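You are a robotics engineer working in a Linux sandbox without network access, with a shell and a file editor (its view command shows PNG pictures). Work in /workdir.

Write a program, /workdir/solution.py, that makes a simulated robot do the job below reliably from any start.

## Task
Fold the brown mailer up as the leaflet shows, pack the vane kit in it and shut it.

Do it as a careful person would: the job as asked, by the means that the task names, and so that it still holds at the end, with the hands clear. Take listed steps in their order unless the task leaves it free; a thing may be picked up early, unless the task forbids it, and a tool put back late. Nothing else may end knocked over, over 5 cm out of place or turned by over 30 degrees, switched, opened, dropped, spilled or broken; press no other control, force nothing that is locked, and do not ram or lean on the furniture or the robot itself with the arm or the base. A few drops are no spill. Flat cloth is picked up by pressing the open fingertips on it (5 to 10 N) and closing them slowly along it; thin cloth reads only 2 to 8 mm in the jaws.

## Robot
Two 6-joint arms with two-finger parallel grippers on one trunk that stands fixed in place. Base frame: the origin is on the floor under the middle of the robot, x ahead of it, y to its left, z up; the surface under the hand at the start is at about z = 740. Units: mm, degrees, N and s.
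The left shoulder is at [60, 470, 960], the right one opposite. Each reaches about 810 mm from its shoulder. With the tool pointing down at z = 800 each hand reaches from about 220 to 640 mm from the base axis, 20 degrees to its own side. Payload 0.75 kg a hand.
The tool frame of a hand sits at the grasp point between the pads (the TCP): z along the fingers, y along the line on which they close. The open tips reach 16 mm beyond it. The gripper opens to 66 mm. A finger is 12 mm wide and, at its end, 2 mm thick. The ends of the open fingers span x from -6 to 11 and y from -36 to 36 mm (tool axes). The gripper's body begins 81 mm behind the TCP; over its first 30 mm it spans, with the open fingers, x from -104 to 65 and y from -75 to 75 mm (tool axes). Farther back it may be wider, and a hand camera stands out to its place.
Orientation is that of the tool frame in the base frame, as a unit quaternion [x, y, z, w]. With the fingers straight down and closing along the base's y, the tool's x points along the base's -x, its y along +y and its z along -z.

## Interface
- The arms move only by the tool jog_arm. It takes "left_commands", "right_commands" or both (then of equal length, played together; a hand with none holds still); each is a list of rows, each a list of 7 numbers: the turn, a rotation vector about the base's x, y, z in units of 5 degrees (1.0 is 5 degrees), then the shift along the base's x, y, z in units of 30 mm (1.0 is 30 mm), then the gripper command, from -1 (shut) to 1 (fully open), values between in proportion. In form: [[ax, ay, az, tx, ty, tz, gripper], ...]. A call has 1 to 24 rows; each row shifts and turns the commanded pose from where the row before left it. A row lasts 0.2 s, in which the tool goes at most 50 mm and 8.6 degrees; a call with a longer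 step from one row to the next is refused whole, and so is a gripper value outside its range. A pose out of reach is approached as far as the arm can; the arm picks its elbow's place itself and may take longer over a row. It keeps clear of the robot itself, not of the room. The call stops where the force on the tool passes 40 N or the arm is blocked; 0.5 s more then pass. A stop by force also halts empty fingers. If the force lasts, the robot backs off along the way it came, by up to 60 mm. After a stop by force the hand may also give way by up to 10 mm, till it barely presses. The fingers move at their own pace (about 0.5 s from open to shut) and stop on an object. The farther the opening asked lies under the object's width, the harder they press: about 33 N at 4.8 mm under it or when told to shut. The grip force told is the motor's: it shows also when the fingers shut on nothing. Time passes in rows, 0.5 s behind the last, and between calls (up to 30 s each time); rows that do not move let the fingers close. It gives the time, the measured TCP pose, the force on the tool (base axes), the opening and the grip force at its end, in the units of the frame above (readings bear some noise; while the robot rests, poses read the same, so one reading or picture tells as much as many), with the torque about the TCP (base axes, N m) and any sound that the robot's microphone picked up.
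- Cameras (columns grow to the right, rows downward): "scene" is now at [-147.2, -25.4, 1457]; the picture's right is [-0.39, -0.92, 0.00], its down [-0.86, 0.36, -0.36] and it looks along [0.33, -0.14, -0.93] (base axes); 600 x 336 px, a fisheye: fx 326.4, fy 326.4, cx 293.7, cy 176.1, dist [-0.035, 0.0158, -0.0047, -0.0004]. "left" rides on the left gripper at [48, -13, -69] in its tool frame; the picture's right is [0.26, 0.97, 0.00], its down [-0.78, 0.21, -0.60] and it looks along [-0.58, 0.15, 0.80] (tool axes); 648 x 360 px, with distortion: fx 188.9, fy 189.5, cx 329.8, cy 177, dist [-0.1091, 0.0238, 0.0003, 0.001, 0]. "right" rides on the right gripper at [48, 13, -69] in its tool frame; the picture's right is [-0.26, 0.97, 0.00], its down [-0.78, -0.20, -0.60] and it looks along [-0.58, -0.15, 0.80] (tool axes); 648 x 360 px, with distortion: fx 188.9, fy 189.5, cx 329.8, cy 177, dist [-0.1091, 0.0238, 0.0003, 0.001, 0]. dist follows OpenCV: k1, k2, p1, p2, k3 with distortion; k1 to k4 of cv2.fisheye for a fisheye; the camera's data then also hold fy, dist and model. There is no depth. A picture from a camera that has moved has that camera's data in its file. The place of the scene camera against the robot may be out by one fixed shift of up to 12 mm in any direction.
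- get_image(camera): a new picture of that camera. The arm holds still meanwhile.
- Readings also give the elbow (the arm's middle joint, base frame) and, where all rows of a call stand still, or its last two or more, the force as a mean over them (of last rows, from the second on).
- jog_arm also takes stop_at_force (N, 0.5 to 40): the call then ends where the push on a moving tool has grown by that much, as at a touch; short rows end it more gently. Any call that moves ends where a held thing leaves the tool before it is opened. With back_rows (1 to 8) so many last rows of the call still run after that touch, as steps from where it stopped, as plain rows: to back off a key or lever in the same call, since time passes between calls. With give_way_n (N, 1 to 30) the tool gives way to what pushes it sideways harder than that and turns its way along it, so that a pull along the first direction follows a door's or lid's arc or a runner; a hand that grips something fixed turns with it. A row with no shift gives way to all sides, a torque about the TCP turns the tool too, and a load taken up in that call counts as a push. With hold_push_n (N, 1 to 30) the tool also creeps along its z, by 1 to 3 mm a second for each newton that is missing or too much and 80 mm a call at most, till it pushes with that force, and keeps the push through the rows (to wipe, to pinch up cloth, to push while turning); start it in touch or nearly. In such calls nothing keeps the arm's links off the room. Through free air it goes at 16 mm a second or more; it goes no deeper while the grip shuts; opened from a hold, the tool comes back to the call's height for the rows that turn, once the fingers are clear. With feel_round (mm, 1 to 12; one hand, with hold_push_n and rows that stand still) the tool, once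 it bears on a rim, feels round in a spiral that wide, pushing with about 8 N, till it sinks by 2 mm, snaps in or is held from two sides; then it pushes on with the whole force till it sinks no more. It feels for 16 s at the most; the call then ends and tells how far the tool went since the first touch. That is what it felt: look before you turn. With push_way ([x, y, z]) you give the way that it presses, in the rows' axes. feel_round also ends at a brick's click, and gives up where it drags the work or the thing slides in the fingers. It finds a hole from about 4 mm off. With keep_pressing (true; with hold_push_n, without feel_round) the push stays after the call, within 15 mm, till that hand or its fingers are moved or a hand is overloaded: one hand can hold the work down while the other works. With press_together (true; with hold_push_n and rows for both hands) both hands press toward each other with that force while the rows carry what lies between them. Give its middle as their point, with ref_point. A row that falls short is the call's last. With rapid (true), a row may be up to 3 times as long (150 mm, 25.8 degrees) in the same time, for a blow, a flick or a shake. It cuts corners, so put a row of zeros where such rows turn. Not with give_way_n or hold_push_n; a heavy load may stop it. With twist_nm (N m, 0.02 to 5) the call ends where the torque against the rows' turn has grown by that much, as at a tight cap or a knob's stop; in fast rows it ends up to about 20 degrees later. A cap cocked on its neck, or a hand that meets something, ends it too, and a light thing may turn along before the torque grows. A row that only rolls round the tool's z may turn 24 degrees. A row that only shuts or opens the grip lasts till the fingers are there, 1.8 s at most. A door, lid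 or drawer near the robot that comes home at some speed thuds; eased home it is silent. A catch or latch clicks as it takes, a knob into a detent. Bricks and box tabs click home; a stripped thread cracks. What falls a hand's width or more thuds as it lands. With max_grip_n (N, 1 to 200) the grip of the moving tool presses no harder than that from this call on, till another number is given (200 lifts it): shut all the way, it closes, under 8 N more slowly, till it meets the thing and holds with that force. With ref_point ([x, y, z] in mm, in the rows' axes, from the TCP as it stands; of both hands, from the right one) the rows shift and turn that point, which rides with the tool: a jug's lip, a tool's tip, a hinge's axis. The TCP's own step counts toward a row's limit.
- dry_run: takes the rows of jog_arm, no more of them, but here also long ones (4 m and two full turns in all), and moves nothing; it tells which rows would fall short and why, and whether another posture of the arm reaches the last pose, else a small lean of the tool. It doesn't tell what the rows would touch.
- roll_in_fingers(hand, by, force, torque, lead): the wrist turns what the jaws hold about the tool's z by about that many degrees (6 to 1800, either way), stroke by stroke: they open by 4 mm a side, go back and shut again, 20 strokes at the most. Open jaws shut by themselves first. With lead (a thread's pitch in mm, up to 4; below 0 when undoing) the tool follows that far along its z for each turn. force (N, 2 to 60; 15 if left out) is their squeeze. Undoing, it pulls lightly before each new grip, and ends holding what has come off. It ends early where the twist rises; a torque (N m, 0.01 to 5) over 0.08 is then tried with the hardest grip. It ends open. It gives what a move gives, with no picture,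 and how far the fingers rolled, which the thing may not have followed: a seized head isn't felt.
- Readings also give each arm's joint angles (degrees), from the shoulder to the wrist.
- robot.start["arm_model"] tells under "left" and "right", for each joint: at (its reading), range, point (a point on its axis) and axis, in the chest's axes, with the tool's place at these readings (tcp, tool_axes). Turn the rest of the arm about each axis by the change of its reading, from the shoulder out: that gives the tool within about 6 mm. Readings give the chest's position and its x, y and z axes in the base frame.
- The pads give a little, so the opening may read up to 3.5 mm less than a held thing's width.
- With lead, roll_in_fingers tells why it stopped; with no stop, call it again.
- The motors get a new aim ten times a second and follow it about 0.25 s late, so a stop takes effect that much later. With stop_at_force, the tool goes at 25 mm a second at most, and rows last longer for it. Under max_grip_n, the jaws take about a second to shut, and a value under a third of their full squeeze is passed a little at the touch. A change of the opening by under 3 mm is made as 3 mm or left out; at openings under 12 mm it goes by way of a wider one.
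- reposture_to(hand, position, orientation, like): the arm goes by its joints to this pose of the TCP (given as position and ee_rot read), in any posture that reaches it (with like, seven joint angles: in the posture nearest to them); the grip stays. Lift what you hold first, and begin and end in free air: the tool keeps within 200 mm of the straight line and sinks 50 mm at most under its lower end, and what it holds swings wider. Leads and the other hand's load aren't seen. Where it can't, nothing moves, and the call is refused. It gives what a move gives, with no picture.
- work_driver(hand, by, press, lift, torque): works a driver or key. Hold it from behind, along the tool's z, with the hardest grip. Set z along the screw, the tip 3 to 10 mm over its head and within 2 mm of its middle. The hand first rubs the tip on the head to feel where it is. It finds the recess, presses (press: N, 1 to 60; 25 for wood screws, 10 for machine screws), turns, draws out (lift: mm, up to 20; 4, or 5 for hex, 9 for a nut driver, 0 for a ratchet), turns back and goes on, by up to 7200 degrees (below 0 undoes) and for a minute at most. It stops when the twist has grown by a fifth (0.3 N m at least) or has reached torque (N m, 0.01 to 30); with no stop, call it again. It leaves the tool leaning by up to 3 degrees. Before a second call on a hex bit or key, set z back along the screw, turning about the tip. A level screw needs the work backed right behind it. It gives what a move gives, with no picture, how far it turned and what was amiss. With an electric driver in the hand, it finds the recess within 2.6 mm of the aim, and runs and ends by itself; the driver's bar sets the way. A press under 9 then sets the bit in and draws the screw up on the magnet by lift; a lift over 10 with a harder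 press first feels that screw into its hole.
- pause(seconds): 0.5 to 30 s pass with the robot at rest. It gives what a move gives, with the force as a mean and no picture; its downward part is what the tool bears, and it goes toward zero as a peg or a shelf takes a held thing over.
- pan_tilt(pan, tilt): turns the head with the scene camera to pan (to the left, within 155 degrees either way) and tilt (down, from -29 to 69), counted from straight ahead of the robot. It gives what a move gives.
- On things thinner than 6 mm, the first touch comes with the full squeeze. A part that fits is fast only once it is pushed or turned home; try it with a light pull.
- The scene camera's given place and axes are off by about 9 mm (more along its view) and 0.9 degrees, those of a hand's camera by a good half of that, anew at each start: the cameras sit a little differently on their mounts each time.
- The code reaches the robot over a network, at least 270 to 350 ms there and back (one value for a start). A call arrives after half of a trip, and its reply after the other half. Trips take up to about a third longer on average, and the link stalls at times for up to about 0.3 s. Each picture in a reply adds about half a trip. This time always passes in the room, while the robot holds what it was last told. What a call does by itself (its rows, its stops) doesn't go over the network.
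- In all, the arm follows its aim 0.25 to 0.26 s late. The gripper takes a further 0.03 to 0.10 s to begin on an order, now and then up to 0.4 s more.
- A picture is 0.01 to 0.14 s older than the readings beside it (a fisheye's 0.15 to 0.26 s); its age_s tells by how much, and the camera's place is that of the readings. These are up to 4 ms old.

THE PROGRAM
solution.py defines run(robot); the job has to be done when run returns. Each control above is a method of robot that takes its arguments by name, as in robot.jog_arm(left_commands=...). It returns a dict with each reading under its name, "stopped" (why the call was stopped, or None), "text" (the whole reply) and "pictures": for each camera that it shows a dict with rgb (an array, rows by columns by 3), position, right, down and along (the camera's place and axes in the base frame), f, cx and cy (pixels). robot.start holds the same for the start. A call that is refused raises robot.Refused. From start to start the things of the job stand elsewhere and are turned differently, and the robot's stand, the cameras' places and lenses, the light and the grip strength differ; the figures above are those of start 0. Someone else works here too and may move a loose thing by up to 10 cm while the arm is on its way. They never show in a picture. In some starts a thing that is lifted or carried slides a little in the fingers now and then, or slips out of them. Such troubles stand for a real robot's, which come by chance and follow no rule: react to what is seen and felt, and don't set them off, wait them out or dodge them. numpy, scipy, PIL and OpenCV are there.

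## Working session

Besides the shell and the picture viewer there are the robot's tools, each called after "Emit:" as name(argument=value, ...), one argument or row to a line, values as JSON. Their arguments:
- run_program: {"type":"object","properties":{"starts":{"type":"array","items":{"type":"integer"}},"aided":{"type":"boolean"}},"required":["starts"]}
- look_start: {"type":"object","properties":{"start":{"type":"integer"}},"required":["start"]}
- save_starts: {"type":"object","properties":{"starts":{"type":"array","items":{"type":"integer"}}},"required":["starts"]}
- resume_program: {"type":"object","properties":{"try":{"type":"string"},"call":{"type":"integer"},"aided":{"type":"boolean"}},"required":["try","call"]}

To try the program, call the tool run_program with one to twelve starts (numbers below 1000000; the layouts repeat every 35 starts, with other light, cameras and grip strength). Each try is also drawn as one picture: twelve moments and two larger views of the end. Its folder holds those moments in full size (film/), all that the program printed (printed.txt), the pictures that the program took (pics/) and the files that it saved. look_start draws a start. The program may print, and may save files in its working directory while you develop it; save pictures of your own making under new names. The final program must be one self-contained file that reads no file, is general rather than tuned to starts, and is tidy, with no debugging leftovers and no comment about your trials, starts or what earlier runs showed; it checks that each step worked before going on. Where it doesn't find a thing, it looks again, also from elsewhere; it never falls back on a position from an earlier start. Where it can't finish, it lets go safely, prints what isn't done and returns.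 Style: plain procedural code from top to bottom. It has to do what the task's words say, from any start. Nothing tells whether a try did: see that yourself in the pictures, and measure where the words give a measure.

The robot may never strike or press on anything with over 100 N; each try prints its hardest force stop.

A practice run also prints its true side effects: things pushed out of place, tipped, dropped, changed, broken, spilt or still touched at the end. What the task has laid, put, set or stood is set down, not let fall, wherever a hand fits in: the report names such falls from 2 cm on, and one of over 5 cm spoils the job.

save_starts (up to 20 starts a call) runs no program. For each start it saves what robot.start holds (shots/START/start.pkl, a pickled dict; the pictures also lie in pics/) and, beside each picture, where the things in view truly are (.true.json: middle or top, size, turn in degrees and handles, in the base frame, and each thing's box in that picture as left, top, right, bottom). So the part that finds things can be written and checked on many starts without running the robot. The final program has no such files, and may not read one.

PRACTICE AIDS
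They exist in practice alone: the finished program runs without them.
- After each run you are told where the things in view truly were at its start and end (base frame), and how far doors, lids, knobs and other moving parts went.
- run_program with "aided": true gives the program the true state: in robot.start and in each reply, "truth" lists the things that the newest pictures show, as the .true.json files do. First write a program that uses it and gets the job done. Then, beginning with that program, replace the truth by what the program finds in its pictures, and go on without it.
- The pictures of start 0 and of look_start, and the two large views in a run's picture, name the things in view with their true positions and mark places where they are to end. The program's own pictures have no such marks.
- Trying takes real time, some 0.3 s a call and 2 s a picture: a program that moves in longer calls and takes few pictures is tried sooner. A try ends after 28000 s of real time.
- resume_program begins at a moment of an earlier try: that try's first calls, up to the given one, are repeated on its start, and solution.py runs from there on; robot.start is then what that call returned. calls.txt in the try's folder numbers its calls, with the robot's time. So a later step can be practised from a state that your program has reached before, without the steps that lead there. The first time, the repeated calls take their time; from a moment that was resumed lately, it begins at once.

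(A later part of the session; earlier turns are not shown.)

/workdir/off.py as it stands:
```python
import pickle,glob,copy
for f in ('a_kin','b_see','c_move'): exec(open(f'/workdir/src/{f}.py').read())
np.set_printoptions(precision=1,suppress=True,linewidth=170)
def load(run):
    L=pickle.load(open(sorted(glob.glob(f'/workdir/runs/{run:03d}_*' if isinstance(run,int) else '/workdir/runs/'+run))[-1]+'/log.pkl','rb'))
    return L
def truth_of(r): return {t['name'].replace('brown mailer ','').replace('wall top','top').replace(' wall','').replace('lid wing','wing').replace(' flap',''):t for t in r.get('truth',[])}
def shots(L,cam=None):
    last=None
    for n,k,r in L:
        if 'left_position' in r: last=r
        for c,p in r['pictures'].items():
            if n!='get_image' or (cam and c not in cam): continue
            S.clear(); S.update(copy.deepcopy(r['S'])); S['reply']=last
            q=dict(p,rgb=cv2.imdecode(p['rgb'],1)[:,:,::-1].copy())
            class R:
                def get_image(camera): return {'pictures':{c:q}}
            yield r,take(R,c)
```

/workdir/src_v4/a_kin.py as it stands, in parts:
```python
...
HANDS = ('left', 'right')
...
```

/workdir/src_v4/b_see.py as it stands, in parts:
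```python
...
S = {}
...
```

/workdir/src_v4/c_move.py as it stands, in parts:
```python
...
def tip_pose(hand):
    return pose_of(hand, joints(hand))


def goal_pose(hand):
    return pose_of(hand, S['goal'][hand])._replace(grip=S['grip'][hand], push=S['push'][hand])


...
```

```bash
cd /workdir && cat sm.py | head -60; python3 sm.py 75 2>&1 | head -120
```

```text
"""python3 sm.py RUN            -> one line per step
   python3 sm.py RUN a b names  -> one line per call"""
import sys
from off import *
AB={'front':'F','back':'B','lid':'L','tuck':'T'}
ab=lambda n: AB.get(n) or ''.join(w[0] for w in n.split())
def runs(a):
    return sorted(glob.glob(f'/workdir/runs/{int(a):03d}_*' if a.isdigit() else f'/workdir/runs/{int(a.split("_")[0]):03d}_start{a.split("_")[1]}'))
def mm(T):
    m=T.get('brown mailer'); return 'M%.0f,%.0f,%.0f'%(*m['centre'][:2],m['yaw'])+(f"/{m['tilt']:.0f}" if m['tilt'] else '') if m else ''
for d in runs(sys.argv[1]):
    L=pickle.load(open(d+'/log.pkl','rb')); T={}; shown={}; print('==',d.split('/')[-1]); line=''; low=1
    for n,k,r in L:
        T|=truth_of(r); i=r.get('n',0)
        if len(sys.argv)>2:
            if int(sys.argv[2])<=i<=int(sys.argv[3]):
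                names=sys.argv[4].split(',') if len(sys.argv)>4 else []
                now=truth_of(r)
                s=f"{i} {' '.join(r['where'][-2:])} "+' '.join(f"{ab(x)}{now[x]['now']:.0f}" for x in CREASES if ab(x) in names and x in now)+' '+mm(now)
                if 'K' in names and 'vane kit' in now: t=now['vane kit']; s+=' K%.0f,%.0f,%.0f,%.0f/%.0f'%(*t['centre'],t['yaw'],t['tilt'])
                if n=='get_image': s+=f" {k['camera']} est{r['after']['x'][PLACE]} "+' '.join(f"{ab(x)}{r['after']['x'][ANGLES][j]:.0f}" for j,x in enumerate(CREASES) if ab(x) in names)
                elif 'left_position' in r:
                    S.clear(); S.update(r['S']); S['reply']=r
                    for h in HANDS:
                        if h+'_commands' in k or h[0].upper()+'H' in names:
                            o,R=mailer_pose(); p=tip_pose(h).place
                            s+=f" {h[0]}{np.round(R.T@(p-o)).astype(int)} lag{np.round(R.T@(p-goal_pose(h).place)).astype(int)} F{np.round(R.T@r[h+'_ft_force']).astype(int)} w{r[h+'_gripper_width']}"
                s+=' '+' '.join(r.get('marks',[]))+' '.join(l for l in r.get('text','').splitlines() if 'heard' in l)+(' STOP '+r['stopped'][:50] if r.get('stopped') else '')
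                print(re.sub(r' +',' ',s).replace('[ ','['))
            continue
        for m in r.get('marks',[]):
            if m[0]=='X': print('   ',i,m[1:])
            elif m[0] not in '>T': low=min(low,float(m))
        if r.get('stopped'): line+=f" !{i}:{r['where'][-1]}:{r['stopped'][:22]}"
        for l in r.get('text','').splitlines():
            if 'heard' in l: line+=f' ({i} {l[7:]})'
        for m in r.get('marks',[])+(['>end'] if r is L[-1][2] else []):
            if m[0]=='T': line+=f' [{i} {m[8:60]}]'
            if m[0]=='>':
                ch={x:T[x]['now'] for x in CREASES if x in T and abs(T[x]['now']-shown.get(x,0))>=3}; shown|=ch
                if line: print(line,'->',' '.join(f'{ab(x)}{v:.0f}' for x,v in ch.items()),mm(T),f's{low:.2f}' if low<0.7 else '')
                line=f"{i} "+re.sub(r"[>(),']",'',m).strip(); low=1
    if len(sys.argv)==2: print(line,L[-1][2].get('time_s'))
== 075_start37
0 get_ready ->  M350,-5,-146 s0.20
79 raise_front -> F90 B36 lfe-18 rfe-22 M372,-11,-91 
147 raise_back -> B87 lbe-13 rbe-11 M376,-11,-91 
176 fold_ears right -> rfe90 rbe91 M384,-8,-90 
199 fold_ears left [219 the left front ear is not in the jaws] -> lfe45 lbe90 M395,-27,-102 
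229 fold_ears left -> B84 lfe90 M376,0,-91 
255 roll_side left (277 click, click) -> B88 lo90 lt80 li99 M378,3,-92 
287 seat_tabs left -> lt87 li92 M377,6,-92 
295 roll_side right (321 click, click) -> ro90 rt81 ri98 M376,5,-93 
330 seat_tabs right -> rt86 ri93 M375,4,-93 
337 pack_kit ->  M380,2,-90 
368 fold_wing right -> rw91 M383,5,-90 
383 fold_wing left -> lw91 M384,3,-89 
400 shut_lid -> B91 L91 T88 M384,3,-89 
456 end 982.7
== 075_start38
0 get_ready ->  M347,1,-145 s0.03
111 raise_front -> F88 B34 lfe-13 rfe-13 M378,-14,-90 
179 raise_back -> B85 lbe-12 rbe-8 M381,-14,-92 
209 fold_ears right -> rfe91 rbe91 M388,-10,-89 
231 fold_ears left -> lfe91 lbe92 M376,-6,-91 
256 roll_side left (278 click, click) -> lo90 lt80 li99 M374,-7,-90 
287 seat_tabs left -> lt88 li91 M373,-3,-89 
295 roll_side right (317 click, click) -> B89 ro90 rt81 ri98 M374,-3,-90 
326 seat_tabs right -> rt87 ri93 M373,-6,-90 
334 pack_kit ->  M375,4,-86 
362 fold_wing right -> rw92 M378,5,-87 
377 fold_wing left -> lw90 M379,2,-86 
395 shut_lid [433 the tuck flap does not go in] -> T61 lt95 li84 lw83 M348,49,-116 
443 shut_lid [480 the tuck flap does not go in] -> T56 lw89 M342,36,-122 
490 shut_lid !526:lower_lid:11:stopped in row 2 (righ [526 stopped in row 2 (right hand): the force on the tool] !527:draw_back:12:stopped in row 2 (righ -> T61 lw82 M334,22,-124 
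537 shut_lid [575 the tuck flap does not go in] ->  M343,48,-124 
585 shut_lid [623 the tuck flap does not go in] -> T56 lw90 M340,34,-123 
633 shut_lid !670:lower_lid:11:stopped in row 2 (righ [670 stopped in row 2 (right hand): the force on the tool] -> lw82 M322,26,-129 
680 end 1483.0
== 075_start39
0 get_ready ->  M343,-13,-144 s0.03
87 raise_front -> F90 B34 lfe-17 rfe-17 M378,-15,-91 
156 raise_back [183 it found no way there; nothing moved] -> B86 lbe-12 rbe-8 M376,-15,-91 
192 raise_back ->  M377,-13,-92 
217 fold_ears right -> rfe90 rbe92 M381,-10,-90 
239 fold_ears left -> lfe92 lbe92 M385,-14,-92 
263 roll_side left (285 click, click) -> lo90 lt80 li99 M385,-13,-93 
294 seat_tabs left -> lt87 li93 M385,-13,-92 
303 roll_side right (325 click, click) -> ro90 rt81 ri98 M385,-14,-93 
334 seat_tabs right -> rt87 ri92 M384,-15,-93 
342 pack_kit ->  M390,-21,-89 
373 fold_wing right -> rw92 M393,-21,-89 
388 fold_wing left -> lw92 M394,-24,-89 
406 shut_lid -> B91 L91 T88 M376,-6,-90 s0.58
471 end 1008.9
== 075_start40
0 get_ready !51:slide:4:stopped in row 4 (left [51 stopped in row 4 (left hand): the force on the tool ] ->  M300,223,-98 s0.04
58 get_ready ->  M344,-2,-143 
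131 raise_front -> F89 B37 lfe-14 rfe-16 M368,-14,-91 
200 raise_back -> B85 lbe-10 rbe-7 M375,-10,-93 
230 fold_ears right -> rfe90 rbe91 M380,-8,-91 
252 fold_ears left -> lfe91 lbe91 M383,-11,-93 
276 roll_side left -> lo90 lt74 li105 M373,2,-90 
309 seat_tabs left (313 click, click) -> B88 lt87 li92 M372,4,-90 
317 roll_side right -> ro90 rt79 ri100 M372,3,-91 
350 seat_tabs right (354 click, click) -> rt90 ri89 M372,0,-91 
358 pack_kit ->  M379,-6,-86 
386 fold_wing right -> rw91 M382,-4,-87 
401 fold_wing left -> lw91 M384,-6,-87 
418 shut_lid -> B91 L91 T88 M384,-6,-87 
472 end 974.5
== 075_start41
0 get_ready ->  M342,-8,-142 s0.06
97 raise_front -> F89 B35 lfe-16 rfe-16 M377,-11,-91 
166 raise_back -> B86 lbe-14 rbe-9 M380,-11,-91 
194 fold_ears right -> rfe90 rbe91 M387,-10,-90 
216 fold_ears left -> lfe90 lbe90 M374,-5,-90 
241 roll_side left -> lo90 lt76 li103 M375,-5,-89 
274 seat_tabs left (278 click, click) -> lt86 li94 M374,-2,-89 
282 roll_side right (304 click, click) -> B89 ro90 rt80 ri99 M374,-2,-90 
313 seat_tabs right -> rt87 ri93 M373,-4,-90 
321 pack_kit ->  M382,-9,-84 
349 fold_wing right -> rw92 M386,-4,-85 
366 fold_wing left -> lw92 M388,-7,-85 
384 shut_lid [437 the lid has sprung open] -> L91 T88 M387,-8,-85 
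439 shut_lid ->  M387,-8,-85 
470 end 1028.8
== 075_start42
0 get_ready ->  M350,5,-143 s0.05
97 raise_front -> F88 B34 lfe-13 rfe-13 M378,1,-90 
168 raise_back -> B85 lbe-8 rbe-5 M377,2,-90 
198 fold_ears right -> rfe90 rbe90 M382,3,-88 
222 fold_ears left -> lfe90 lbe92 M387,2,-90 
246 roll_side left (267 click, click) -> lo90 lt81 li98 M390,3,-90 
276 seat_tabs left -> lt87 li92 M389,4,-90 
284 roll_side right (308 click, click) -> B89 ro90 rt81 ri98 M390,4,-90 
317 seat_tabs right -> rt87 ri92 M388,1,-90 
326 pack_kit ->  M397,-6,-83 
355 fold_wing right -> rw92 M402,-4,-84 
370 fold_wing left -> lw92 M406,-5,-83 
387 shut_lid -> L91 T88 M383,5,-89 
456 end 987.9
```

```bash
cd /workdir && python3 sm.py 75_38 395 492 L,T,lw,rw,lt,LH 2>&1 | cut -c1-200
```

```text
== 075_start38
395 fold_wing:24 L-0 T0 lt88 lw90 rw92 M379,2,-86 l[-133 48 138] lag[0 1 -2] F[2 3 -2] w40.3 r[28 56 217] lag[0 0 -6] F[-4 7 -1] w29.9 >shut_lid ()
396 survey:2 go_home:5 L-0 T0 lt88 lw90 rw92 M379,2,-86 l[-134 48 139] lag[-1 1 -1] F[1 4 -3] w40.3 r[29 56 218] lag[1 0 -5] F[-2 3 -2] w29.9 
397 go_home:6 travel:13 L-0 T0 lt88 lw90 rw92 M379,2,-86 l[-305 -31 234] lag[1 -2 4] F[2 5 0] w65.9 r[312 -63 234] lag[0 2 4] F[-1 3 0] w65.9 
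398 shut_lid:1 survey:6 L-0 T0 lt88 lw90 rw92 M379,2,-86 scene est[378.1 4.3 -86. ] L1 T-2 lt84 lw92 rw91 0.97 0.97
399 is_shut:4 travel:13 L-0 T0 lt88 lw90 rw92 M379,2,-86 l[-308 -30 234] lag[0 -3 4] F[1 3 0] w65.9 r[214 3 165] lag[-1 3 5] F[-1 1 2] w65.9 
400 shut_lid:3 is_shut:5 L-0 T0 lt88 lw90 rw92 M379,2,-86 l[-308 -30 234] lag[0 -3 4] F[2 3 -1] w65.9 r[214 0 73] lag[-1 0 3] F[-1 0 3] w65.9 
401 shut_lid:3 is_shut:6 L-0 T0 lt88 lw90 rw92 M379,2,-86 right est[379.6 6. -86. ] L-0 T1 lt84 lw92 rw91 0.96 0.96
402 is_shut:12 go_home:5 L-0 T0 lt88 lw90 rw92 M379,2,-86 l[-306 -32 234] lag[1 -3 4] F[1 2 -1] w65.9 r[219 -2 130] lag[2 0 0] F[0 -1 -3] w65.9 
403 go_home:6 travel:13 L-0 T0 lt88 lw90 rw92 M379,2,-86 l[-306 -32 234] lag[0 -4 4] F[2 2 0] w65.9 r[311 -70 233] lag[-1 1 3] F[-2 4 0] w65.9 
404 steady:5 travel:13 L-0 T0 lt88 lw90 rw92 M379,2,-86 l[-118 -4 102] lag[0 1 2] F[0 2 1] w60.1 
405 steady:6 look:4 L-0 T0 lt88 lw90 rw92 M379,2,-86 left est[379.6 4.3 -86.3] L-0 T1 lt84 lw92 rw91 0.96
406 shut_lid:5 steady:7 L-0 T0 lt88 lw90 rw92 M379,2,-86 l[-84 -6 74] lag[-1 -1 1] F[-2 -2 3] w60.1 
407 steady:9 press:2 L-0 T0 lt88 lw90 rw92 M379,2,-86 l[-83 -6 70] lag[0 -1 -1] F[-1 -4 2] w60.1 
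408 steady:9 press:3 L-0 T0 lt88 lw90 rw92 M379,2,-86 l[-83 -4 61] lag[0 1 0] F[-1 -2 13] w60.1 
409 steady:9 press:8 L-0 T0 lt88 lw90 rw92 M379,2,-86 l[-83 -3 61] lag[0 2 0] F[-1 -1 18] w60.1 
410 bend_tuck:3 travel:13 L-0 T0 lt88 lw90 rw92 M379,2,-86 l[-83 -3 61] lag[0 2 0] F[0 -2 16] w60.1 r[-19 51 227] lag[0 -2 -4] F[6 -6 -2] w43.9 
411 bend_tuck:4 look:4 L-0 T0 lt88 lw90 rw92 M379,2,-86 right est[378.6 2.9 -86. ] L-1 T1 lt84 lw92 rw91 0.90
412 shut_lid:7 bend_tuck:6 L-0 T0 lt88 lw90 rw92 M379,2,-86 l[-84 -2 61] lag[1 2 0] F[0 -1 16] w60.1 r[-20 54 172] lag[-1 1 -3] F[7 -6 -2] w34.9 
413 bend_tuck:7 settle:8 L-0 T0 lt88 lw90 rw92 M379,2,-86 l[-84 -2 61] lag[1 2 0] F[-1 -1 17] w60.1 r[-19 53 164] lag[0 -1 -11] F[-7 8 1] w34.9 
414 bend_tuck:7 settle:8 L-0 T0 lt88 lw90 rw92 M379,2,-86 l[-83 -2 61] lag[1 2 0] F[-1 -1 17] w60.1 r[-18 53 168] lag[1 -1 -7] F[-4 2 0] w34.9 
415 shut_lid:7 bend_tuck:8 L-1 T0 lt90 lw90 rw92 M378,1,-87/1 l[-83 -2 61] lag[1 2 0] F[-1 0 17] w60.1 r[-17 52 170] lag[2 -2 -5] F[4 -6 -6] w1.8 
416 shut_lid:7 bend_tuck:10 L-31 T116 lt91 lw90 rw92 M388,7,-85 l[-84 -2 60] lag[0 2 -1] F[2 2 14] w59.8 r[-25 110 138] lag[-6 -3 15] F[1 -2 9] w1.8 
417 bend_tuck:11 wait:1 L-33 T118 lt92 lw90 rw92 M388,7,-85 l[-84 -2 59] lag[1 2 -2] F[1 2 15] w60.1 
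418 shut_lid:7 bend_tuck:15 L-6 T70 lt93 lw90 rw92 M388,7,-85 l[-84 -2 59] lag[1 2 -2] F[3 1 14] w60.1 r[-23 59 160] lag[-4 2 -2] F[-8 4 0] w1.8 
419 shut_lid:7 bend_tuck:16 L-13 T69 lt93 lw90 rw92 M388,7,-85 l[-84 -2 59] lag[1 2 -2] F[2 1 15] w60.1 r[-23 58 166] lag[-4 1 4] F[-4 1 -2] w23.8 
420 shut_lid:7 bend_tuck:17 L-13 T69 lt93 lw90 rw92 M388,7,-85 l[-84 -2 59] lag[1 2 -2] F[1 0 14] w60.1 r[-24 19 184] lag[-5 1 4] F[-5 2 -2] w23.8 
421 lower_lid:2 travel:13 L-13 T69 lt94 lw90 rw92 M388,7,-85 l[-84 -2 59] lag[1 2 -2] F[2 2 16] w60.1 r[-16 23 210] lag[-1 1 3] F[-5 5 2] w65.5 
422 lower_lid:3 look:4 L-13 T69 lt94 lw90 rw92 M388,7,-85 right est[385.3 8.1 -84.7] L-13 T70 lt84 lw92 rw91 0.93
423 shut_lid:11 lower_lid:5 L-13 T69 lt94 lw90 rw92 M388,7,-85 l[-79 -7 59] lag[1 2 -2] F[1 1 14] w60.1 r[-17 54 129] lag[-2 0 -1] F[4 -4 0] w65.5 
424 shut_lid:11 lower_lid:8 L13 T69 lt96 lw96 rw92 M378,5,-88 l[-77 -12 58] lag[3 -3 -3] F[1 0 14] w59.8 r[-11 -8 128] lag[4 26 21] F[-2 13 11] w65.9 
425 lower_lid:9 settle:8 L14 T69 lt96 lw96 rw92 M378,5,-88 l[-77 -12 58] lag[3 -3 -3] F[1 -1 17] w59.8 r[-11 -9 125] lag[4 25 18] F[0 17 18] w66.2 
426 lower_lid:9 settle:8 L15 T67 lt96 lw98 rw92 M352,13,-105 l[-77 -15 58] lag[3 -6 -3] F[0 -5 14] w59.0 r[-14 -26 113] lag[1 7 7] F[-2 18 21] w66.2 
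427 shut_lid:11 lower_lid:11 L-0 T91 lt96 lw90 rw92 M352,13,-105 l[-77 -15 58] lag[3 -6 -3] F[0 -5 16] w59.0 r[-7 -8 108] lag[8 13 7] F[9 3 14] w56.9 
428 shut_lid:11 lower_lid:11 L-0 T98 lt96 lw90 rw92 M352,13,-105 l[-77 -15 58] lag[3 -6 -3] F[-1 -6 18] w59.0 r[-6 -7 104] lag[9 9 7] F[-4 22 3] w52.9 
429 shut_lid:11 lower_lid:11 L3 T101 lt96 lw90 rw92 M352,13,-105 l[-77 -15 58] lag[3 -6 -3] F[-1 -6 18] w59.0 r[-8 -8 102] lag[7 6 9] F[-2 17 6] w51.1 
430 shut_lid:11 lower_lid:11 L10 T108 lt96 lw93 rw92 M351,13,-105 l[-77 -16 57] lag[3 -7 -4] F[0 -6 16] w59.0 r[-11 -10 98] lag[4 9 16] F[-3 19 8] w48.6 
431 shut_lid:11 lower_lid:11 L14 T110 lt96 lw96 rw92 M350,13,-105 l[-76 -17 57] lag[4 -9 -4] F[-1 -7 17] w59.0 r[-12 -13 96] lag[3 10 21] F[-7 22 11] w47.5 
432 shut_lid:11 lower_lid:11 L15 T115 lt96 lw97 rw92 M349,12,-105 l[-76 -18 57] lag[4 -9 -4] F[2 -5 14] w59.4 r[-13 -11 95] lag[2 14 28] F[4 17 23] w47.2 
433 shut_lid:11 lower_lid:13 L-5 T111 lt96 lw90 rw92 M346,12,-107 l[-75 -19 58] lag[5 -10 -3] F[2 -7 16] w59.0 r[-2 -10 84] lag[13 11 -17] F[2 7 0] w53.3 TROUBLE the tuck flap does not go in
434 draw_back:12 L-6 T112 lt94 lw90 rw92 M342,14,-106 l[-75 -17 59] lag[5 -9 -2] F[1 -6 3] w63.7 
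435 draw_back:12 L-5 T104 lt94 lw90 rw92 M342,16,-107 l[-76 -16 59] lag[4 -7 -2] F[-1 -5 2] w63.7 r[-7 -19 85] lag[8 2 -17] F[2 3 5] w65.9 
436 draw_back:14 lift_off:3 L-4 T68 lt94 lw91 rw92 M334,28,-116 l[-77 -13 59] lag[3 -4 -2] F[-1 -2 2] w64.1 r[-4 -28 102] lag[7 -7 -13] F[-5 6 -2] w65.9 
437 draw_back:14 lift_off:4 L-3 T61 lt95 lw91 rw92 M334,30,-118 l[-78 -11 59] lag[2 -3 -2] F[-1 -2 0] w64.1 r[2 -28 160] lag[3 -7 -4] F[0 -1 -3] w65.9 
438 draw_back:14 lift_off:3 L-3 T61 lt95 lw92 rw92 M340,44,-114/1 l[-94 -9 64] lag[-1 0 -4] F[4 3 -5] w64.1 
439 draw_back:14 lift_off:4 L-2 T61 lt95 lw83 rw91 M348,49,-116 l[-125 -8 97] lag[-1 0 -2] F[2 3 -4] w64.4 
440 draw_back:16 go_home:5 L-2 T61 lt95 lw83 rw91 M348,49,-116 l[-125 -8 129] lag[-1 -1 -1] F[1 0 -3] w64.4 r[1 -24 166] lag[1 -3 2] F[1 -2 -3] w65.9 
441 go_home:6 travel:13 L-2 T61 lt95 lw83 rw91 M348,49,-116 l[-306 -25 232] lag[0 2 2] F[3 5 0] w64.4 r[314 -92 226] lag[3 -8 -4] F[-2 4 0] w65.9 
442 draw_back:18 reposture:3 L-2 T61 lt95 lw83 rw91 M348,49,-116 l[-306 -26 231] lag[0 1 1] F[0 0 1] w64.4 
443 draw_back:18 reposture:3 L-2 T61 lt95 lw83 rw91 M348,49,-116 l[-306 -26 231] lag[0 1 1] F[0 0 1] w64.4 >shut_lid ()
444 shut_lid:1 survey:6 L-2 T61 lt95 lw83 rw91 M348,49,-116 scene est[348.2 50.1 -115.6] L-1 T68 lt84 lw90 rw91 0.96 0.97
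445 hold:4 travel:13 L-2 T61 lt95 lw83 rw91 M348,49,-116 l[-85 -53 88] lag[-3 0 -1] F[-2 -4 1] w40.3 
446 hold:5 look:4 L-2 T61 lt95 lw83 rw91 M348,49,-116 left est[348.2 51.7 -115.8] L-2 T60 lt84 lw90 rw91 0.96
447 bring_back:11 hold:6 L-1 T61 lt95 lw96 rw91 M348,49,-116 l[-36 -51 29] lag[0 1 0] F[-1 -4 2] w29.2 
448 bring_back:11 hold:8 L-1 T61 lt95 lw95 rw91 M349,48,-116 l[-36 -51 29] lag[0 2 0] F[-1 -3 3] w1.8 
449 bring_back:11 hold:9 L-1 T61 lt95 lw95 rw91 M349,48,-116 l[-36 -51 29] lag[0 2 0] F[-4 -2 14] w1.8 
450 hold:13 carry:4 L-1 T61 lt95 lw95 rw91 M378,-3,-90 l[24 -13 30] lag[0 0 0] F[-5 -8 14] w1.8 
451 bring_back:12 let_go:1 L-1 T61 lt94 lw96 rw91 M379,-3,-90 l[-35 -52 30] lag[1 1 0] F[-1 0 1] w25.9 
452 bring_back:12 let_go:2 L-1 T61 lt93 lw90 rw91 M378,-2,-90 l[-70 -53 71] lag[-1 -1 -2] F[3 3 -3] w25.9 
453 survey:2 go_home:5 L-1 T61 lt93 lw90 rw91 M378,-2,-90 l[-73 -54 128] lag[-3 -2 -2] F[2 -1 -3] w25.9 
454 go_home:6 travel:13 L-1 T61 lt93 lw90 rw91 M378,-2,-90 l[-309 -49 231] lag[1 -1 1] F[0 2 -3] w65.9 
455 bring_back:13 survey:6 L-1 T61 lt93 lw90 rw91 M378,-2,-90 scene est[378.9 0.5 -89.7] L-2 T60 lt84 lw91 rw91 0.97
456 is_shut:4 travel:13 L-1 T61 lt93 lw90 rw91 M378,-2,-90 l[-309 -47 233] lag[1 0 3] F[1 1 -2] w65.9 r[203 -22 144] lag[-12 -22 -16] F[1 1 2] w65.9 
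457 shut_lid:3 is_shut:5 L-1 T61 lt93 lw90 rw91 M378,-2,-90 l[-309 -47 233] lag[1 1 3] F[1 2 -1] w65.9 r[204 -18 61] lag[-11 -18 -9] F[0 1 1] w65.9 
458 shut_lid:3 is_shut:6 L-1 T61 lt93 lw90 rw91 M378,-2,-90 right est[379.4 2.4 -89.8] L-1 T59 lt85 lw91 rw91 0.97 0.97
459 is_shut:12 go_home:5 L-1 T61 lt93 lw90 rw91 M378,-2,-90 l[-307 -48 234] lag[1 1 4] F[2 2 -1] w65.9 r[209 -11 133] lag[-8 -11 3] F[-1 0 -3] w65.9 
460 go_home:6 travel:13 L-1 T61 lt93 lw90 rw91 M378,-2,-90 l[-307 -47 235] lag[1 1 4] F[1 2 0] w65.9 r[309 -57 232] lag[-3 -7 2] F[0 1 -2] w65.9 
461 steady:5 travel:13 L-1 T61 lt93 lw90 rw91 M378,-2,-90 l[-120 -8 101] lag[-2 -3 1] F[0 2 1] w59.8 
462 steady:6 look:4 L-1 T61 lt93 lw90 rw91 M378,-2,-90 left est[379.1 0.3 -89.6] L-1 T60 lt85 lw91 rw91 0.96
463 shut_lid:5 steady:7 L-1 T61 lt93 lw90 rw91 M378,-2,-90 l[-85 -6 73] lag[-2 -1 0] F[-2 -4 2] w59.8 
464 steady:8 settle:8 L-1 T61 lt93 lw90 rw91 M378,-2,-90 l[-82 -4 72] lag[1 1 -1] F[-3 -4 2] w59.8 
465 steady:9 press:2 L-1 T61 lt93 lw91 rw91 M378,-2,-90 l[-82 -4 71] lag[1 1 0] F[-2 -2 3] w59.8 
466 steady:9 press:3 L-1 T61 lt93 lw90 rw91 M378,1,-90 l[-81 -6 59] lag[2 -1 -2] F[-1 -1 9] w60.1 
467 steady:9 press:8 L-1 T61 lt93 lw90 rw91 M378,1,-90 l[-81 -6 59] lag[2 -1 -2] F[-1 -4 19] w59.8 
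468 lower_lid:2 travel:13 L-1 T61 lt93 lw90 rw91 M378,1,-90 l[-81 -6 59] lag[2 -1 -2] F[-1 -3 19] w59.8 r[-17 13 196] lag[-2 -9 -11] F[5 -4 -1] w65.9 
469 lower_lid:3 look:4 L-1 T61 lt93 lw90 rw91 M378,1,-90 right est[377.3 1.9 -90.1] L-1 T60 lt85 lw90 rw91 0.93
470 shut_lid:11 lower_lid:5 L-1 T61 lt93 lw90 rw91 M378,1,-90 l[-79 -5 59] lag[2 -1 -2] F[-2 -3 19] w60.1 r[-15 32 127] lag[0 -5 -9] F[6 -6 -1] w65.9 
471 shut_lid:11 lower_lid:8 L11 T61 lt96 lw97 rw91 M346,8,-109 l[-75 -12 57] lag[6 -7 -4] F[0 -8 19] w58.7 r[-7 -18 112] lag[8 15 5] F[3 8 9] w65.9 
472 lower_lid:9 settle:8 L11 T61 lt96 lw97 rw91 M346,9,-109 l[-75 -12 57] lag[6 -8 -4] F[0 -7 20] w58.7 r[-7 -19 108] lag[8 15 2] F[2 15 13] w65.9 
473 lower_lid:9 settle:8 L12 T61 lt95 lw98 rw91 M343,11,-111 l[-75 -12 57] lag[6 -8 -4] F[-3 -9 22] w58.7 r[-9 -22 108] lag[6 12 2] F[14 11 12] w65.9 
474 shut_lid:11 lower_lid:11 L-4 T76 lt95 lw90 rw91 M343,12,-111 l[-76 -12 57] lag[6 -8 -4] F[-3 -9 22] w58.7 r[-6 -4 109] lag[9 17 7] F[16 -1 14] w53.6 
475 shut_lid:11 lower_lid:11 L-2 T77 lt95 lw90 rw91 M343,11,-111 l[-76 -12 57] lag[6 -8 -4] F[-3 -8 23] w58.3 r[-7 -5 106] lag[8 10 9] F[5 13 8] w52.6 
476 shut_lid:11 lower_lid:11 L2 T81 lt95 lw90 rw91 M344,11,-111 l[-76 -12 57] lag[6 -8 -4] F[-4 -8 23] w58.7 r[-9 -6 104] lag[6 8 10] F[4 13 9] w51.1 
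477 shut_lid:11 lower_lid:11 L11 T87 lt96 lw96 rw91 M344,11,-111 l[-76 -12 57] lag[5 -8 -4] F[-3 -10 22] w58.3 r[-14 -9 100] lag[1 11 18] F[-6 20 9] w50.8 
478 shut_lid:11 lower_lid:11 L12 T94 lt96 lw97 rw91 M343,11,-111 l[-76 -13 57] lag[6 -9 -4] F[-1 -8 22] w58.7 r[-14 -5 99] lag[1 17 24] F[-10 24 10] w50.4 
479 shut_lid:11 lower_lid:11 L12 T99 lt96 lw97 rw91 M343,11,-111 l[-76 -13 57] lag[6 -9 -4] F[-2 -7 21] w59.0 r[-14 -2 97] lag[1 23 30] F[-1 20 27] w49.7 
480 shut_lid:11 lower_lid:13 L-1 T75 lt96 lw90 rw91 M345,9,-109 l[-75 -13 57] lag[6 -8 -4] F[-1 -7 20] w58.7 r[-10 -4 98] lag[5 17 -3] F[0 9 0] w54.4 TROUBLE the tuck flap does not go in
481 draw_back:12 L-1 T75 lt96 lw90 rw91 M345,9,-109 l[-74 -14 58] lag[7 -10 -3] F[-2 -12 9] w63.7 
482 draw_back:12 L-0 T72 lt96 lw91 rw91 M341,19,-117 l[-75 -10 58] lag[6 -6 -3] F[-2 -8 3] w64.4 r[-12 -14 96] lag[3 7 -5] F[1 5 5] w65.9 
483 draw_back:14 lift_off:3 L-1 T64 lt96 lw90 rw91 M336,19,-119 l[-74 -12 59] lag[8 -8 -2] F[1 -6 3] w64.8 r[-3 -21 102] lag[8 0 -14] F[-4 6 -3] w65.9 
484 draw_back:14 lift_off:4 L-0 T56 lt96 lw90 rw91 M338,29,-124 l[-77 -6 59] lag[4 -2 -2] F[-1 -4 2] w65.2 r[0 -26 158] lag[1 -5 -6] F[-1 0 -2] w65.9 
485 draw_back:14 lift_off:3 L-1 T56 lt96 lw89 rw91 M342,36,-122 l[-95 -2 66] lag[-1 2 -2] F[2 3 -4] w65.5 
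486 draw_back:14 lift_off:4 L-1 T56 lt96 lw89 rw91 M342,36,-122 l[-126 -2 97] lag[-1 3 -2] F[2 3 -4] w65.5 
487 draw_back:16 go_home:5 L-1 T56 lt96 lw89 rw91 M342,36,-122 l[-127 -2 130] lag[-2 2 0] F[2 2 -3] w65.5 r[1 -25 161] lag[1 -3 -3] F[-2 0 -2] w65.9 
488 go_home:6 travel:13 L-1 T56 lt96 lw89 rw91 M342,36,-122 l[-311 -47 231] lag[-3 1 1] F[2 3 1] w65.5 r[315 -50 231] lag[3 -3 1] F[-2 4 0] w65.9 
489 draw_back:18 reposture:3 L-1 T56 lt96 lw89 rw91 M342,36,-122 l[-310 -48 230] lag[-2 -1 0] F[0 0 2] w65.5 
490 draw_back:18 reposture:3 L-1 T56 lt96 lw89 rw91 M342,36,-122 l[-309 -49 228] lag[-1 -1 -2] F[-1 -2 0] w65.5 >shut_lid ()
491 shut_lid:1 survey:6 L-1 T56 lt96 lw89 rw91 M342,36,-122 scene est[343.3 37.2 -121.9] L0 T58 lt84 lw90 rw91 0.97 0.97
492 hold:4 travel:13 L-1 T56 lt96 lw89 rw91 M342,36,-122 l[-81 -52 87] lag[1 1 -1] F[-1 -4 1] w40.3 
```

```bash
cd /workdir && cat off.py | head -30; cat t_settle.py; ls runs | tail -30
```

```text
import pickle,glob,copy
for f in ('a_kin','b_see','c_move'): exec(open(f'/workdir/src/{f}.py').read())
np.set_printoptions(precision=1,suppress=True,linewidth=170)
def load(run):
    L=pickle.load(open(sorted(glob.glob(f'/workdir/runs/{run:03d}_*' if isinstance(run,int) else '/workdir/runs/'+run))[-1]+'/log.pkl','rb'))
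    return L
def truth_of(r): return {t['name'].replace('brown mailer ','').replace('wall top','top').replace(' wall','').replace('lid wing','wing').replace(' flap',''):t for t in r.get('truth',[])}
def shots(L,cam=None):
    last=None
    for n,k,r in L:
        if 'left_position' in r: last=r
        for c,p in r['pictures'].items():
            if n!='get_image' or (cam and c not in cam): continue
            S.clear(); S.update(copy.deepcopy(r['S'])); S['reply']=last
            q=dict(p,rgb=cv2.imdecode(p['rgb'],1)[:,:,::-1].copy())
            class R:
                def get_image(camera): return {'pictures':{c:q}}
            yield r,take(R,c)
from off import *
import sys,collections
def err(r,h):
    S.clear(); S.update(r['S']); S['reply']=r
    return mailer_pose()[1].T@(tip_pose(h).place-goal_pose(h).place)
res=collections.defaultdict(list)
for d in sorted(glob.glob('runs/075_*')+glob.glob('runs/074_*')):
    L=pickle.load(open(d+'/log.pkl','rb')); L=[e for e in L if 'left_position' in e[2] and 'where' in e[2]]
    for i,(n,k,r) in enumerate(L):
        if r['where'][-1].startswith('settle') and not L[i-1][2]['where'][-1].startswith('settle'):
            h='left' if 'left_commands' in k else 'right'; seq=[err(L[i-1][2],h),err(r,h)]
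            if L[i+1][2]['where'][-1].startswith('settle'): seq.append(err(L[i+1][2],h))
            res[r['where'][-2].split(':')[0]].append('>'.join(f'{np.linalg.norm(e):.0f}' for e in seq))
for k,v in res.items(): print(k,' '.join(v))
056_start9
057_start9
058_start9
059_start9
060_start9
061_start9
062_start9
063_start9
064_start9
065_start9
066_start9
067_start9
068_start9
069_start36
069_start44
069_start47
070_start36
071_start36
072_start36
073_start44
074_start36
074_start44
074_start47
074_start55
075_start37
075_start38
075_start39
075_start40
075_start41
075_start42
```

```bash
cd /workdir && python3 t_settle.py; cat > t_press.py <<'E'
from off import *
import collections
res=collections.defaultdict(list)
for d in sorted(glob.glob('runs/075_*')+glob.glob('runs/074_*')):
    L=pickle.load(open(d+'/log.pkl','rb')); L=[e for e in L if 'left_position' in e[2] and 'where' in e[2]]
    for i,(n,k,r) in enumerate(L[:-1]):
        if r['where'][-1].startswith('press') and not L[i+1][2]['where'][-1].startswith('press'):
            S.clear(); S.update(r['S']); S['reply']=r
            for h in HANDS:
                if h+'_commands' in k: res[r['where'][-2].split(':')[0]].append('%.0f'%(tip_pose(h).place-goal_pose(h).place)[2])
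for k,v in res.items(): print(k,' '.join(v))
E
python3 t_press.py
```

```text
raise_side 4>2 4>2 3>2 4>1
steady 1>1>1 3>1>2 1>1 4>0 2>1 2>1 1>2>1 2>2>1 2>2>1 3>1 1>1 1>3>2 2>1 3>4>4
pick_kit 2>2>4 2>2>1 2>1 4>1 2>2>1
pack_kit 4>1 5>3>3 6>4>3 4>1 5>3>6 5>4>4 5>2>1 4>3>4
fold_wing 4>1 3>6>8 3>1 3>1 2>1 4>4>4 3>2
grasp_wall 5>4>4 3>2>2 4>3>2 2>1 4>2 4>4>3 2>2>1 3>4>5 2>3>2 3>4>6
hold 5>3>2 3>1 2>5>3 3>3>3 4>1 3>3>1 2>3>3 3>4>2
break_front 3>1
bend_tuck 4>1 3>11>7 2>1
lower_lid 5>3>3 34>31>10 18>17>13 20>14>12 18>17>17 21>20>13 21>13>12 2>4>3 5>1 5>2 4>2
scoop_front 3>2
slide -3 -1 -1 -2 -1 -2 -1 0 -1 0 0 1 -1 -3 -1 -1 -1 -1 -4 -1 -30 -2 -1 -0 -1 -1 0 -2 -0 0 1 -1 -2 -0 -1 0 -2 -1 -2 -0 -2 -1 -2 -0 -2 1 -1 -1 2 -0 -0 -2 -1 -1 -1 -0 -1 -2 -2 -0 -0 1 0 -1 1 -1 -2 -0 -1 -1 -1 -2 0 -2
tip_base 2 1 0 2 1 1 3 2 2 2
steady -1 -1 -1 1 1 0 -0 -2 -2 -1 -3 -2 -0 -1 0 -1 1 0 -0 -0 -0
lower_lid 2
seat_tabs -1 -1 0 -1 -1 -1 -2 0 -1 -1 -2 -2
shut_lid -3 -1 -2 -3 -5 -4
```

```bash
cd /workdir && cat > t_press2.py <<'E'
from off import *
for d in sorted(glob.glob('runs/075_*')+glob.glob('runs/074_*')):
    L=pickle.load(open(d+'/log.pkl','rb')); L=[e for e in L if 'left_position' in e[2] and 'where' in e[2]]
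    for i,(n,k,r) in enumerate(L[:-1]):
        if r['where'][-1].startswith('press') and not L[i+1][2]['where'][-1].startswith('press'):
            S.clear(); S.update(r['S']); S['reply']=r
            for h in HANDS:
                if h+'_commands' in k and (tip_pose(h).place-goal_pose(h).place)[2]<-6: print(d,r['n'],r['where'])
E
python3 t_press2.py
```

```text
runs/074_start55 39 ['get_ready:6', 'clear_table:11', 'slide:3', 'press:8']
```

```bash
cd /workdir && python3 sm.py 74_55 25 60 K 2>&1 | cut -c1-200
```

```text
== 074_start55
25 get_ready:5 calibrate:6 M398,128,-135 K356,-82,753,-130/0 right est[397.9 132.4 -135.4] 0.92
26 clear_table:3 go_home:5 M398,128,-135 K356,-82,753,-130/0 l[-27 4 125] lag[0 -1 -5] F[0 0 -3] w66.0 r[183 216 124] lag[1 -2 -6] F[1 1 -3] w66.0 
27 go_home:6 travel:10 M398,128,-135 K356,-82,753,-130/0 l[-18 -74 262] lag[0 0 -1] F[-1 4 0] w66.0 
28 travel:11 reposture:3 M398,128,-135 K356,-82,753,-130/0 
29 go_home:6 travel:10 M398,128,-135 K356,-82,753,-130/0 r[263 208 262] lag[3 0 0] F[-4 1 0] w66.0 
30 travel:11 reposture:3 M398,128,-135 K356,-82,753,-130/0 
31 go_home:6 travel:13 M398,128,-135 K356,-82,753,-130/0 l[-75 -174 227] lag[1 0 -3] F[-1 4 0] w66.0 r[361 266 228] lag[2 -1 -2] F[2 0 -2] w66.0 
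32 clear_table:4 look_for_kit:2 M398,128,-135 K356,-82,753,-130/0 scene est[397.9 132.4 -135.4] 
33 clear_table:7 travel:13 M398,128,-135 K356,-82,753,-130/0 r[177 123 88] lag[2 1 -2] F[4 1 1] w66.0 
34 get_ready:6 clear_table:8 M398,128,-135 K356,-82,753,-130/0 right est[397.9 132.4 -135.4] 
35 get_ready:6 clear_table:10 M398,128,-135 K375,-144,753,-127/0 r[180 120 58] lag[1 0 -2] F[-1 1 2] w0.0 
36 slide:3 press:2 M398,128,-135 K375,-144,753,-127/0 r[180 119 37] lag[0 -1 -1] F[-1 0 2] w0.0 
37 slide:3 press:3 M398,128,-135 K375,-144,753,-127/0 r[185 120 17] lag[5 0 -11] F[-2 0 2] w0.0 
38 slide:3 press:8 M398,128,-135 K375,-144,753,-127/0 r[193 121 3] lag[14 1 -25] F[-1 1 1] w0.0 
39 slide:3 press:8 M398,128,-135 K375,-144,753,-127/0 r[197 122 -2] lag[17 1 -30] F[-4 0 18] w0.0 
40 clear_table:11 slide:4 M398,128,-135 K469,-269,753,-85/0 r[278 332 0] lag[5 -48 -28] F[-4 -2 -2] w0.0 
41 clear_table:11 slide:4 M398,128,-135 K474,-270,753,-78/0 r[293 373 0] lag[20 -7 -28] F[3 -4 4] w0.0 
42 clear_table:11 slide:7 M398,128,-135 K474,-270,753,-78/0 r[296 372 26] lag[2 -1 -4] F[1 0 -3] w0.0 
43 clear_table:3 go_home:5 M398,128,-135 K474,-270,753,-78/0 r[293 373 129] lag[0 -1 -1] F[1 -1 -1] w0.0 
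44 go_home:6 travel:13 M398,128,-135 K474,-270,753,-78/0 r[359 266 231] lag[0 -1 1] F[-3 1 0] w65.6 
45 clear_table:4 look_for_kit:2 M398,128,-135 K474,-270,753,-78/0 scene est[397.9 132.4 -135.4] 
46 clear_table:7 travel:13 M398,128,-135 K474,-270,753,-78/0 r[224 338 89] lag[0 -2 -1] F[3 -2 1] w65.6 
47 get_ready:6 clear_table:8 M398,128,-135 K474,-270,753,-78/0 right est[397.9 132.4 -135.4] 
48 get_ready:6 clear_table:10 M398,128,-135 K474,-270,753,-78/0 r[227 337 59] lag[1 0 -1] F[-2 1 2] w0.0 
49 slide:3 press:2 M398,128,-135 K474,-270,753,-78/0 r[226 338 37] lag[0 0 -1] F[-1 0 1] w0.0 
50 slide:3 press:3 M398,128,-135 K474,-270,753,-78/0 r[228 337 26] lag[2 0 -2] F[0 1 12] w0.0 
51 clear_table:11 slide:4 M398,128,-135 K470,-336,753,-85/0 r[276 381 26] lag[3 1 -2] F[-5 0 5] w0.0 
52 clear_table:11 slide:7 M398,128,-135 K470,-337,753,-85/0 r[275 382 55] lag[-2 1 -1] F[-1 0 -3] w0.0 
53 clear_table:3 go_home:5 M398,128,-135 K470,-337,753,-85/0 r[276 380 129] lag[0 0 -1] F[0 0 -3] w0.0 
54 go_home:6 travel:13 M398,128,-135 K470,-337,753,-85/0 r[358 267 231] lag[-1 -1 1] F[-4 1 0] w66.0 
55 clear_table:4 look_for_kit:2 M398,128,-135 K470,-337,753,-85/0 scene est[397.9 132.4 -135.4] 
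56 square_up:4 survey:6 M398,128,-135 K470,-337,753,-85/0 scene est[397.5 132.2 -135.3] 0.97
57 square_up:14 travel:13 M398,128,-135 K470,-337,753,-85/0 l[-56 -76 62] lag[-1 2 -1] F[1 -4 1] w0.0 
58 slide:3 press:2 M398,128,-135 K470,-337,753,-85/0 l[-54 -78 12] lag[1 0 -2] F[0 1 2] w0.0 
59 slide:3 press:3 M398,128,-135 K470,-337,753,-85/0 l[-54 -79 3] lag[1 -1 -1] F[-1 -1 19] w0.0 
60 square_up:15 slide:4 M374,12,-123 K470,-337,753,-85/0 l[72 -17 4] lag[2 -1 1] F[-3 -4 8] w0.0 
```

```bash
cd /workdir && python3 sm.py 75_40 44 60 2>&1 | cut -c1-220; python3 sm.py 74_47 2>&1 | head -4; grep -i "hardest" runs/07[45]*/*.txt | head -20
```

```text
== 075_start40
44 go_home:6 travel:13 M296,237,-97 r[538 99 233] lag[0 1 3] F[-2 5 -1] w66.0 
45 clear_table:4 look_for_kit:2 M296,237,-97 scene est[302.3 235.8 -97.4] 
46 square_up:4 survey:6 M296,237,-97 scene est[302.7 234.9 -97.4] 0.96
47 square_up:14 travel:13 M296,237,-97 l[-1 -1 63] lag[-1 -1 -1] F[1 1 2] w0.0 
48 slide:3 press:2 M296,237,-97 l[0 0 14] lag[0 0 0] F[0 2 0] w0.0 
49 slide:3 press:3 M296,237,-97 l[-1 -1 3] lag[-1 -1 -1] F[3 2 10] w0.0 
50 slide:3 press:8 M296,237,-97 l[-1 -1 3] lag[-1 -1 -1] F[0 3 16] w0.0 
51 square_up:15 slide:4 M298,217,-97 l[18 4 3] lag[-212 -50 -1] F[1 0 -1] w0.0 TROUBLE stopped in row 4 (left hand): the force on the tool passed its limit at 40 N (the readings are from after the stop); the commanded po
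52 draw_back:12 M300,223,-98 l[18 5 5] lag[0 1 2] F[3 3 -3] w19.8 
53 draw_back:14 lift_off:3 M300,223,-98 l[18 5 24] lag[1 1 6] F[2 2 -3] w19.8 
54 draw_back:14 lift_off:4 M300,223,-98 l[15 2 73] lag[0 1 5] F[0 -1 -2] w19.8 
55 draw_back:16 go_home:5 M300,223,-98 l[14 1 133] lag[-1 0 3] F[-1 0 -3] w19.8 
56 go_home:6 travel:13 M300,223,-98 l[-76 18 232] lag[2 1 2] F[1 0 -2] w65.7 
57 draw_back:18 reposture:3 M300,223,-98 
58 draw_back:18 reposture:3 M300,223,-98 >get_ready ()
59 get_ready:3 reposture:3 M300,223,-98 
60 get_ready:3 reposture:3 M300,223,-98 
== 074_start47
0 get_ready !57:slide:4:stopped in row 6 (left [57 stopped in row 6 (left hand): the force on the tool ] ->  M345,4,-141 s0.23
67 get_ready ->  M345,4,-141 
116 raise_front !143:break_front:21:stopped in row 14 (lef [153 the mailer is not where it was] -> F17 M373,-30,-141 s0.52
```

```bash
cd /workdir && cat > t_slide.py <<'E'
from off import *
for d in sorted(glob.glob('runs/075_*')+glob.glob('runs/074_*')):
    L=pickle.load(open(d+'/log.pkl','rb')); L=[e for e in L if 'left_position' in e[2] and 'where' in e[2]]
    out=''
    for i,(n,k,r) in enumerate(L[:-1]):
        if r['where'][-1]=='slide:4':
            S.clear(); S.update(r['S']); S['reply']=r
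            out+=' |'
            for h in HANDS:
                if h+'_commands' in k: out+=f" {h[0]}{L[i-1][2][h+'_ft_force'][2]:.0f}>{r[h+'_ft_force'][2]:.0f}(p{-S['push'][h][2]:.0f})"
            if r['stopped']: out+='!'
    print(d[5:],out)
E
python3 t_slide.py; ls runs/075_start40; cat runs/075_start40/printed.txt | head
```

```text
074_start36  | r16>16(p11) | l16>6(p6) | l12>13(p6) r12>7(p6) | l14>12(p6) r13>8(p6)
074_start44  | r16>6(p6) | l13>12(p6) r15>10(p6) | l12>13(p6) r13>7(p6) | l13>9(p5) r16>9(p9)
074_start47  | r12>4(p5) | l11>11(p6) r12>5(p6) | l14>3(p6) r15>1(p6)! | l12>6(p6) r12>5(p6)
074_start55  | r18>-2(p25) | r-2>4(p25) | r12>5(p6) | l19>8(p6) | l14>11(p6) r11>7(p6) | l13>8(p6) r17>6(p6)
075_start37  | r14>9(p9) | l16>14(p6) r18>8(p6) | l19>12(p6) r12>8(p6)
075_start38  | r11>6(p6) | l15>10(p6) r11>9(p6) | l17>7(p6) r17>7(p6) | l14>18(p8) r16>9(p10) | l14>11(p6) r12>10(p6) | l12>10(p6) r16>5(p6) | l11>10(p6) r12>5(p6)
075_start39  | r16>6(p6) | r6>5(p6) | l13>12(p6) | l16>12(p6) r15>7(p6) | l16>12(p6) r14>7(p6)
075_start40  | r12>4(p4) | r4>2(p4) | l16>-1(p9)! | l16>7(p6) | l12>13(p6) r17>8(p6) | l12>11(p6) r19>6(p6)
075_start41  | r12>6(p6) | l15>3(p3) | l13>13(p6) r17>7(p6) | l14>6(p4) r16>10(p10) | l14>8(p4) r16>17(p9)
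075_start42  | r14>2(p6) | r2>3(p6) | l14>21(p6) | l15>11(p6) r12>5(p6) | l16>4(p3) r16>6(p7) | l16>12(p6) r14>10(p10)
calls.txt
film
film.png
log.pkl
pics
printed.txt
solution.py
[51] get_ready: stopped in row 4 (left hand): the force on the tool passed its limit a
The mailer is folded, packed and shut.
```

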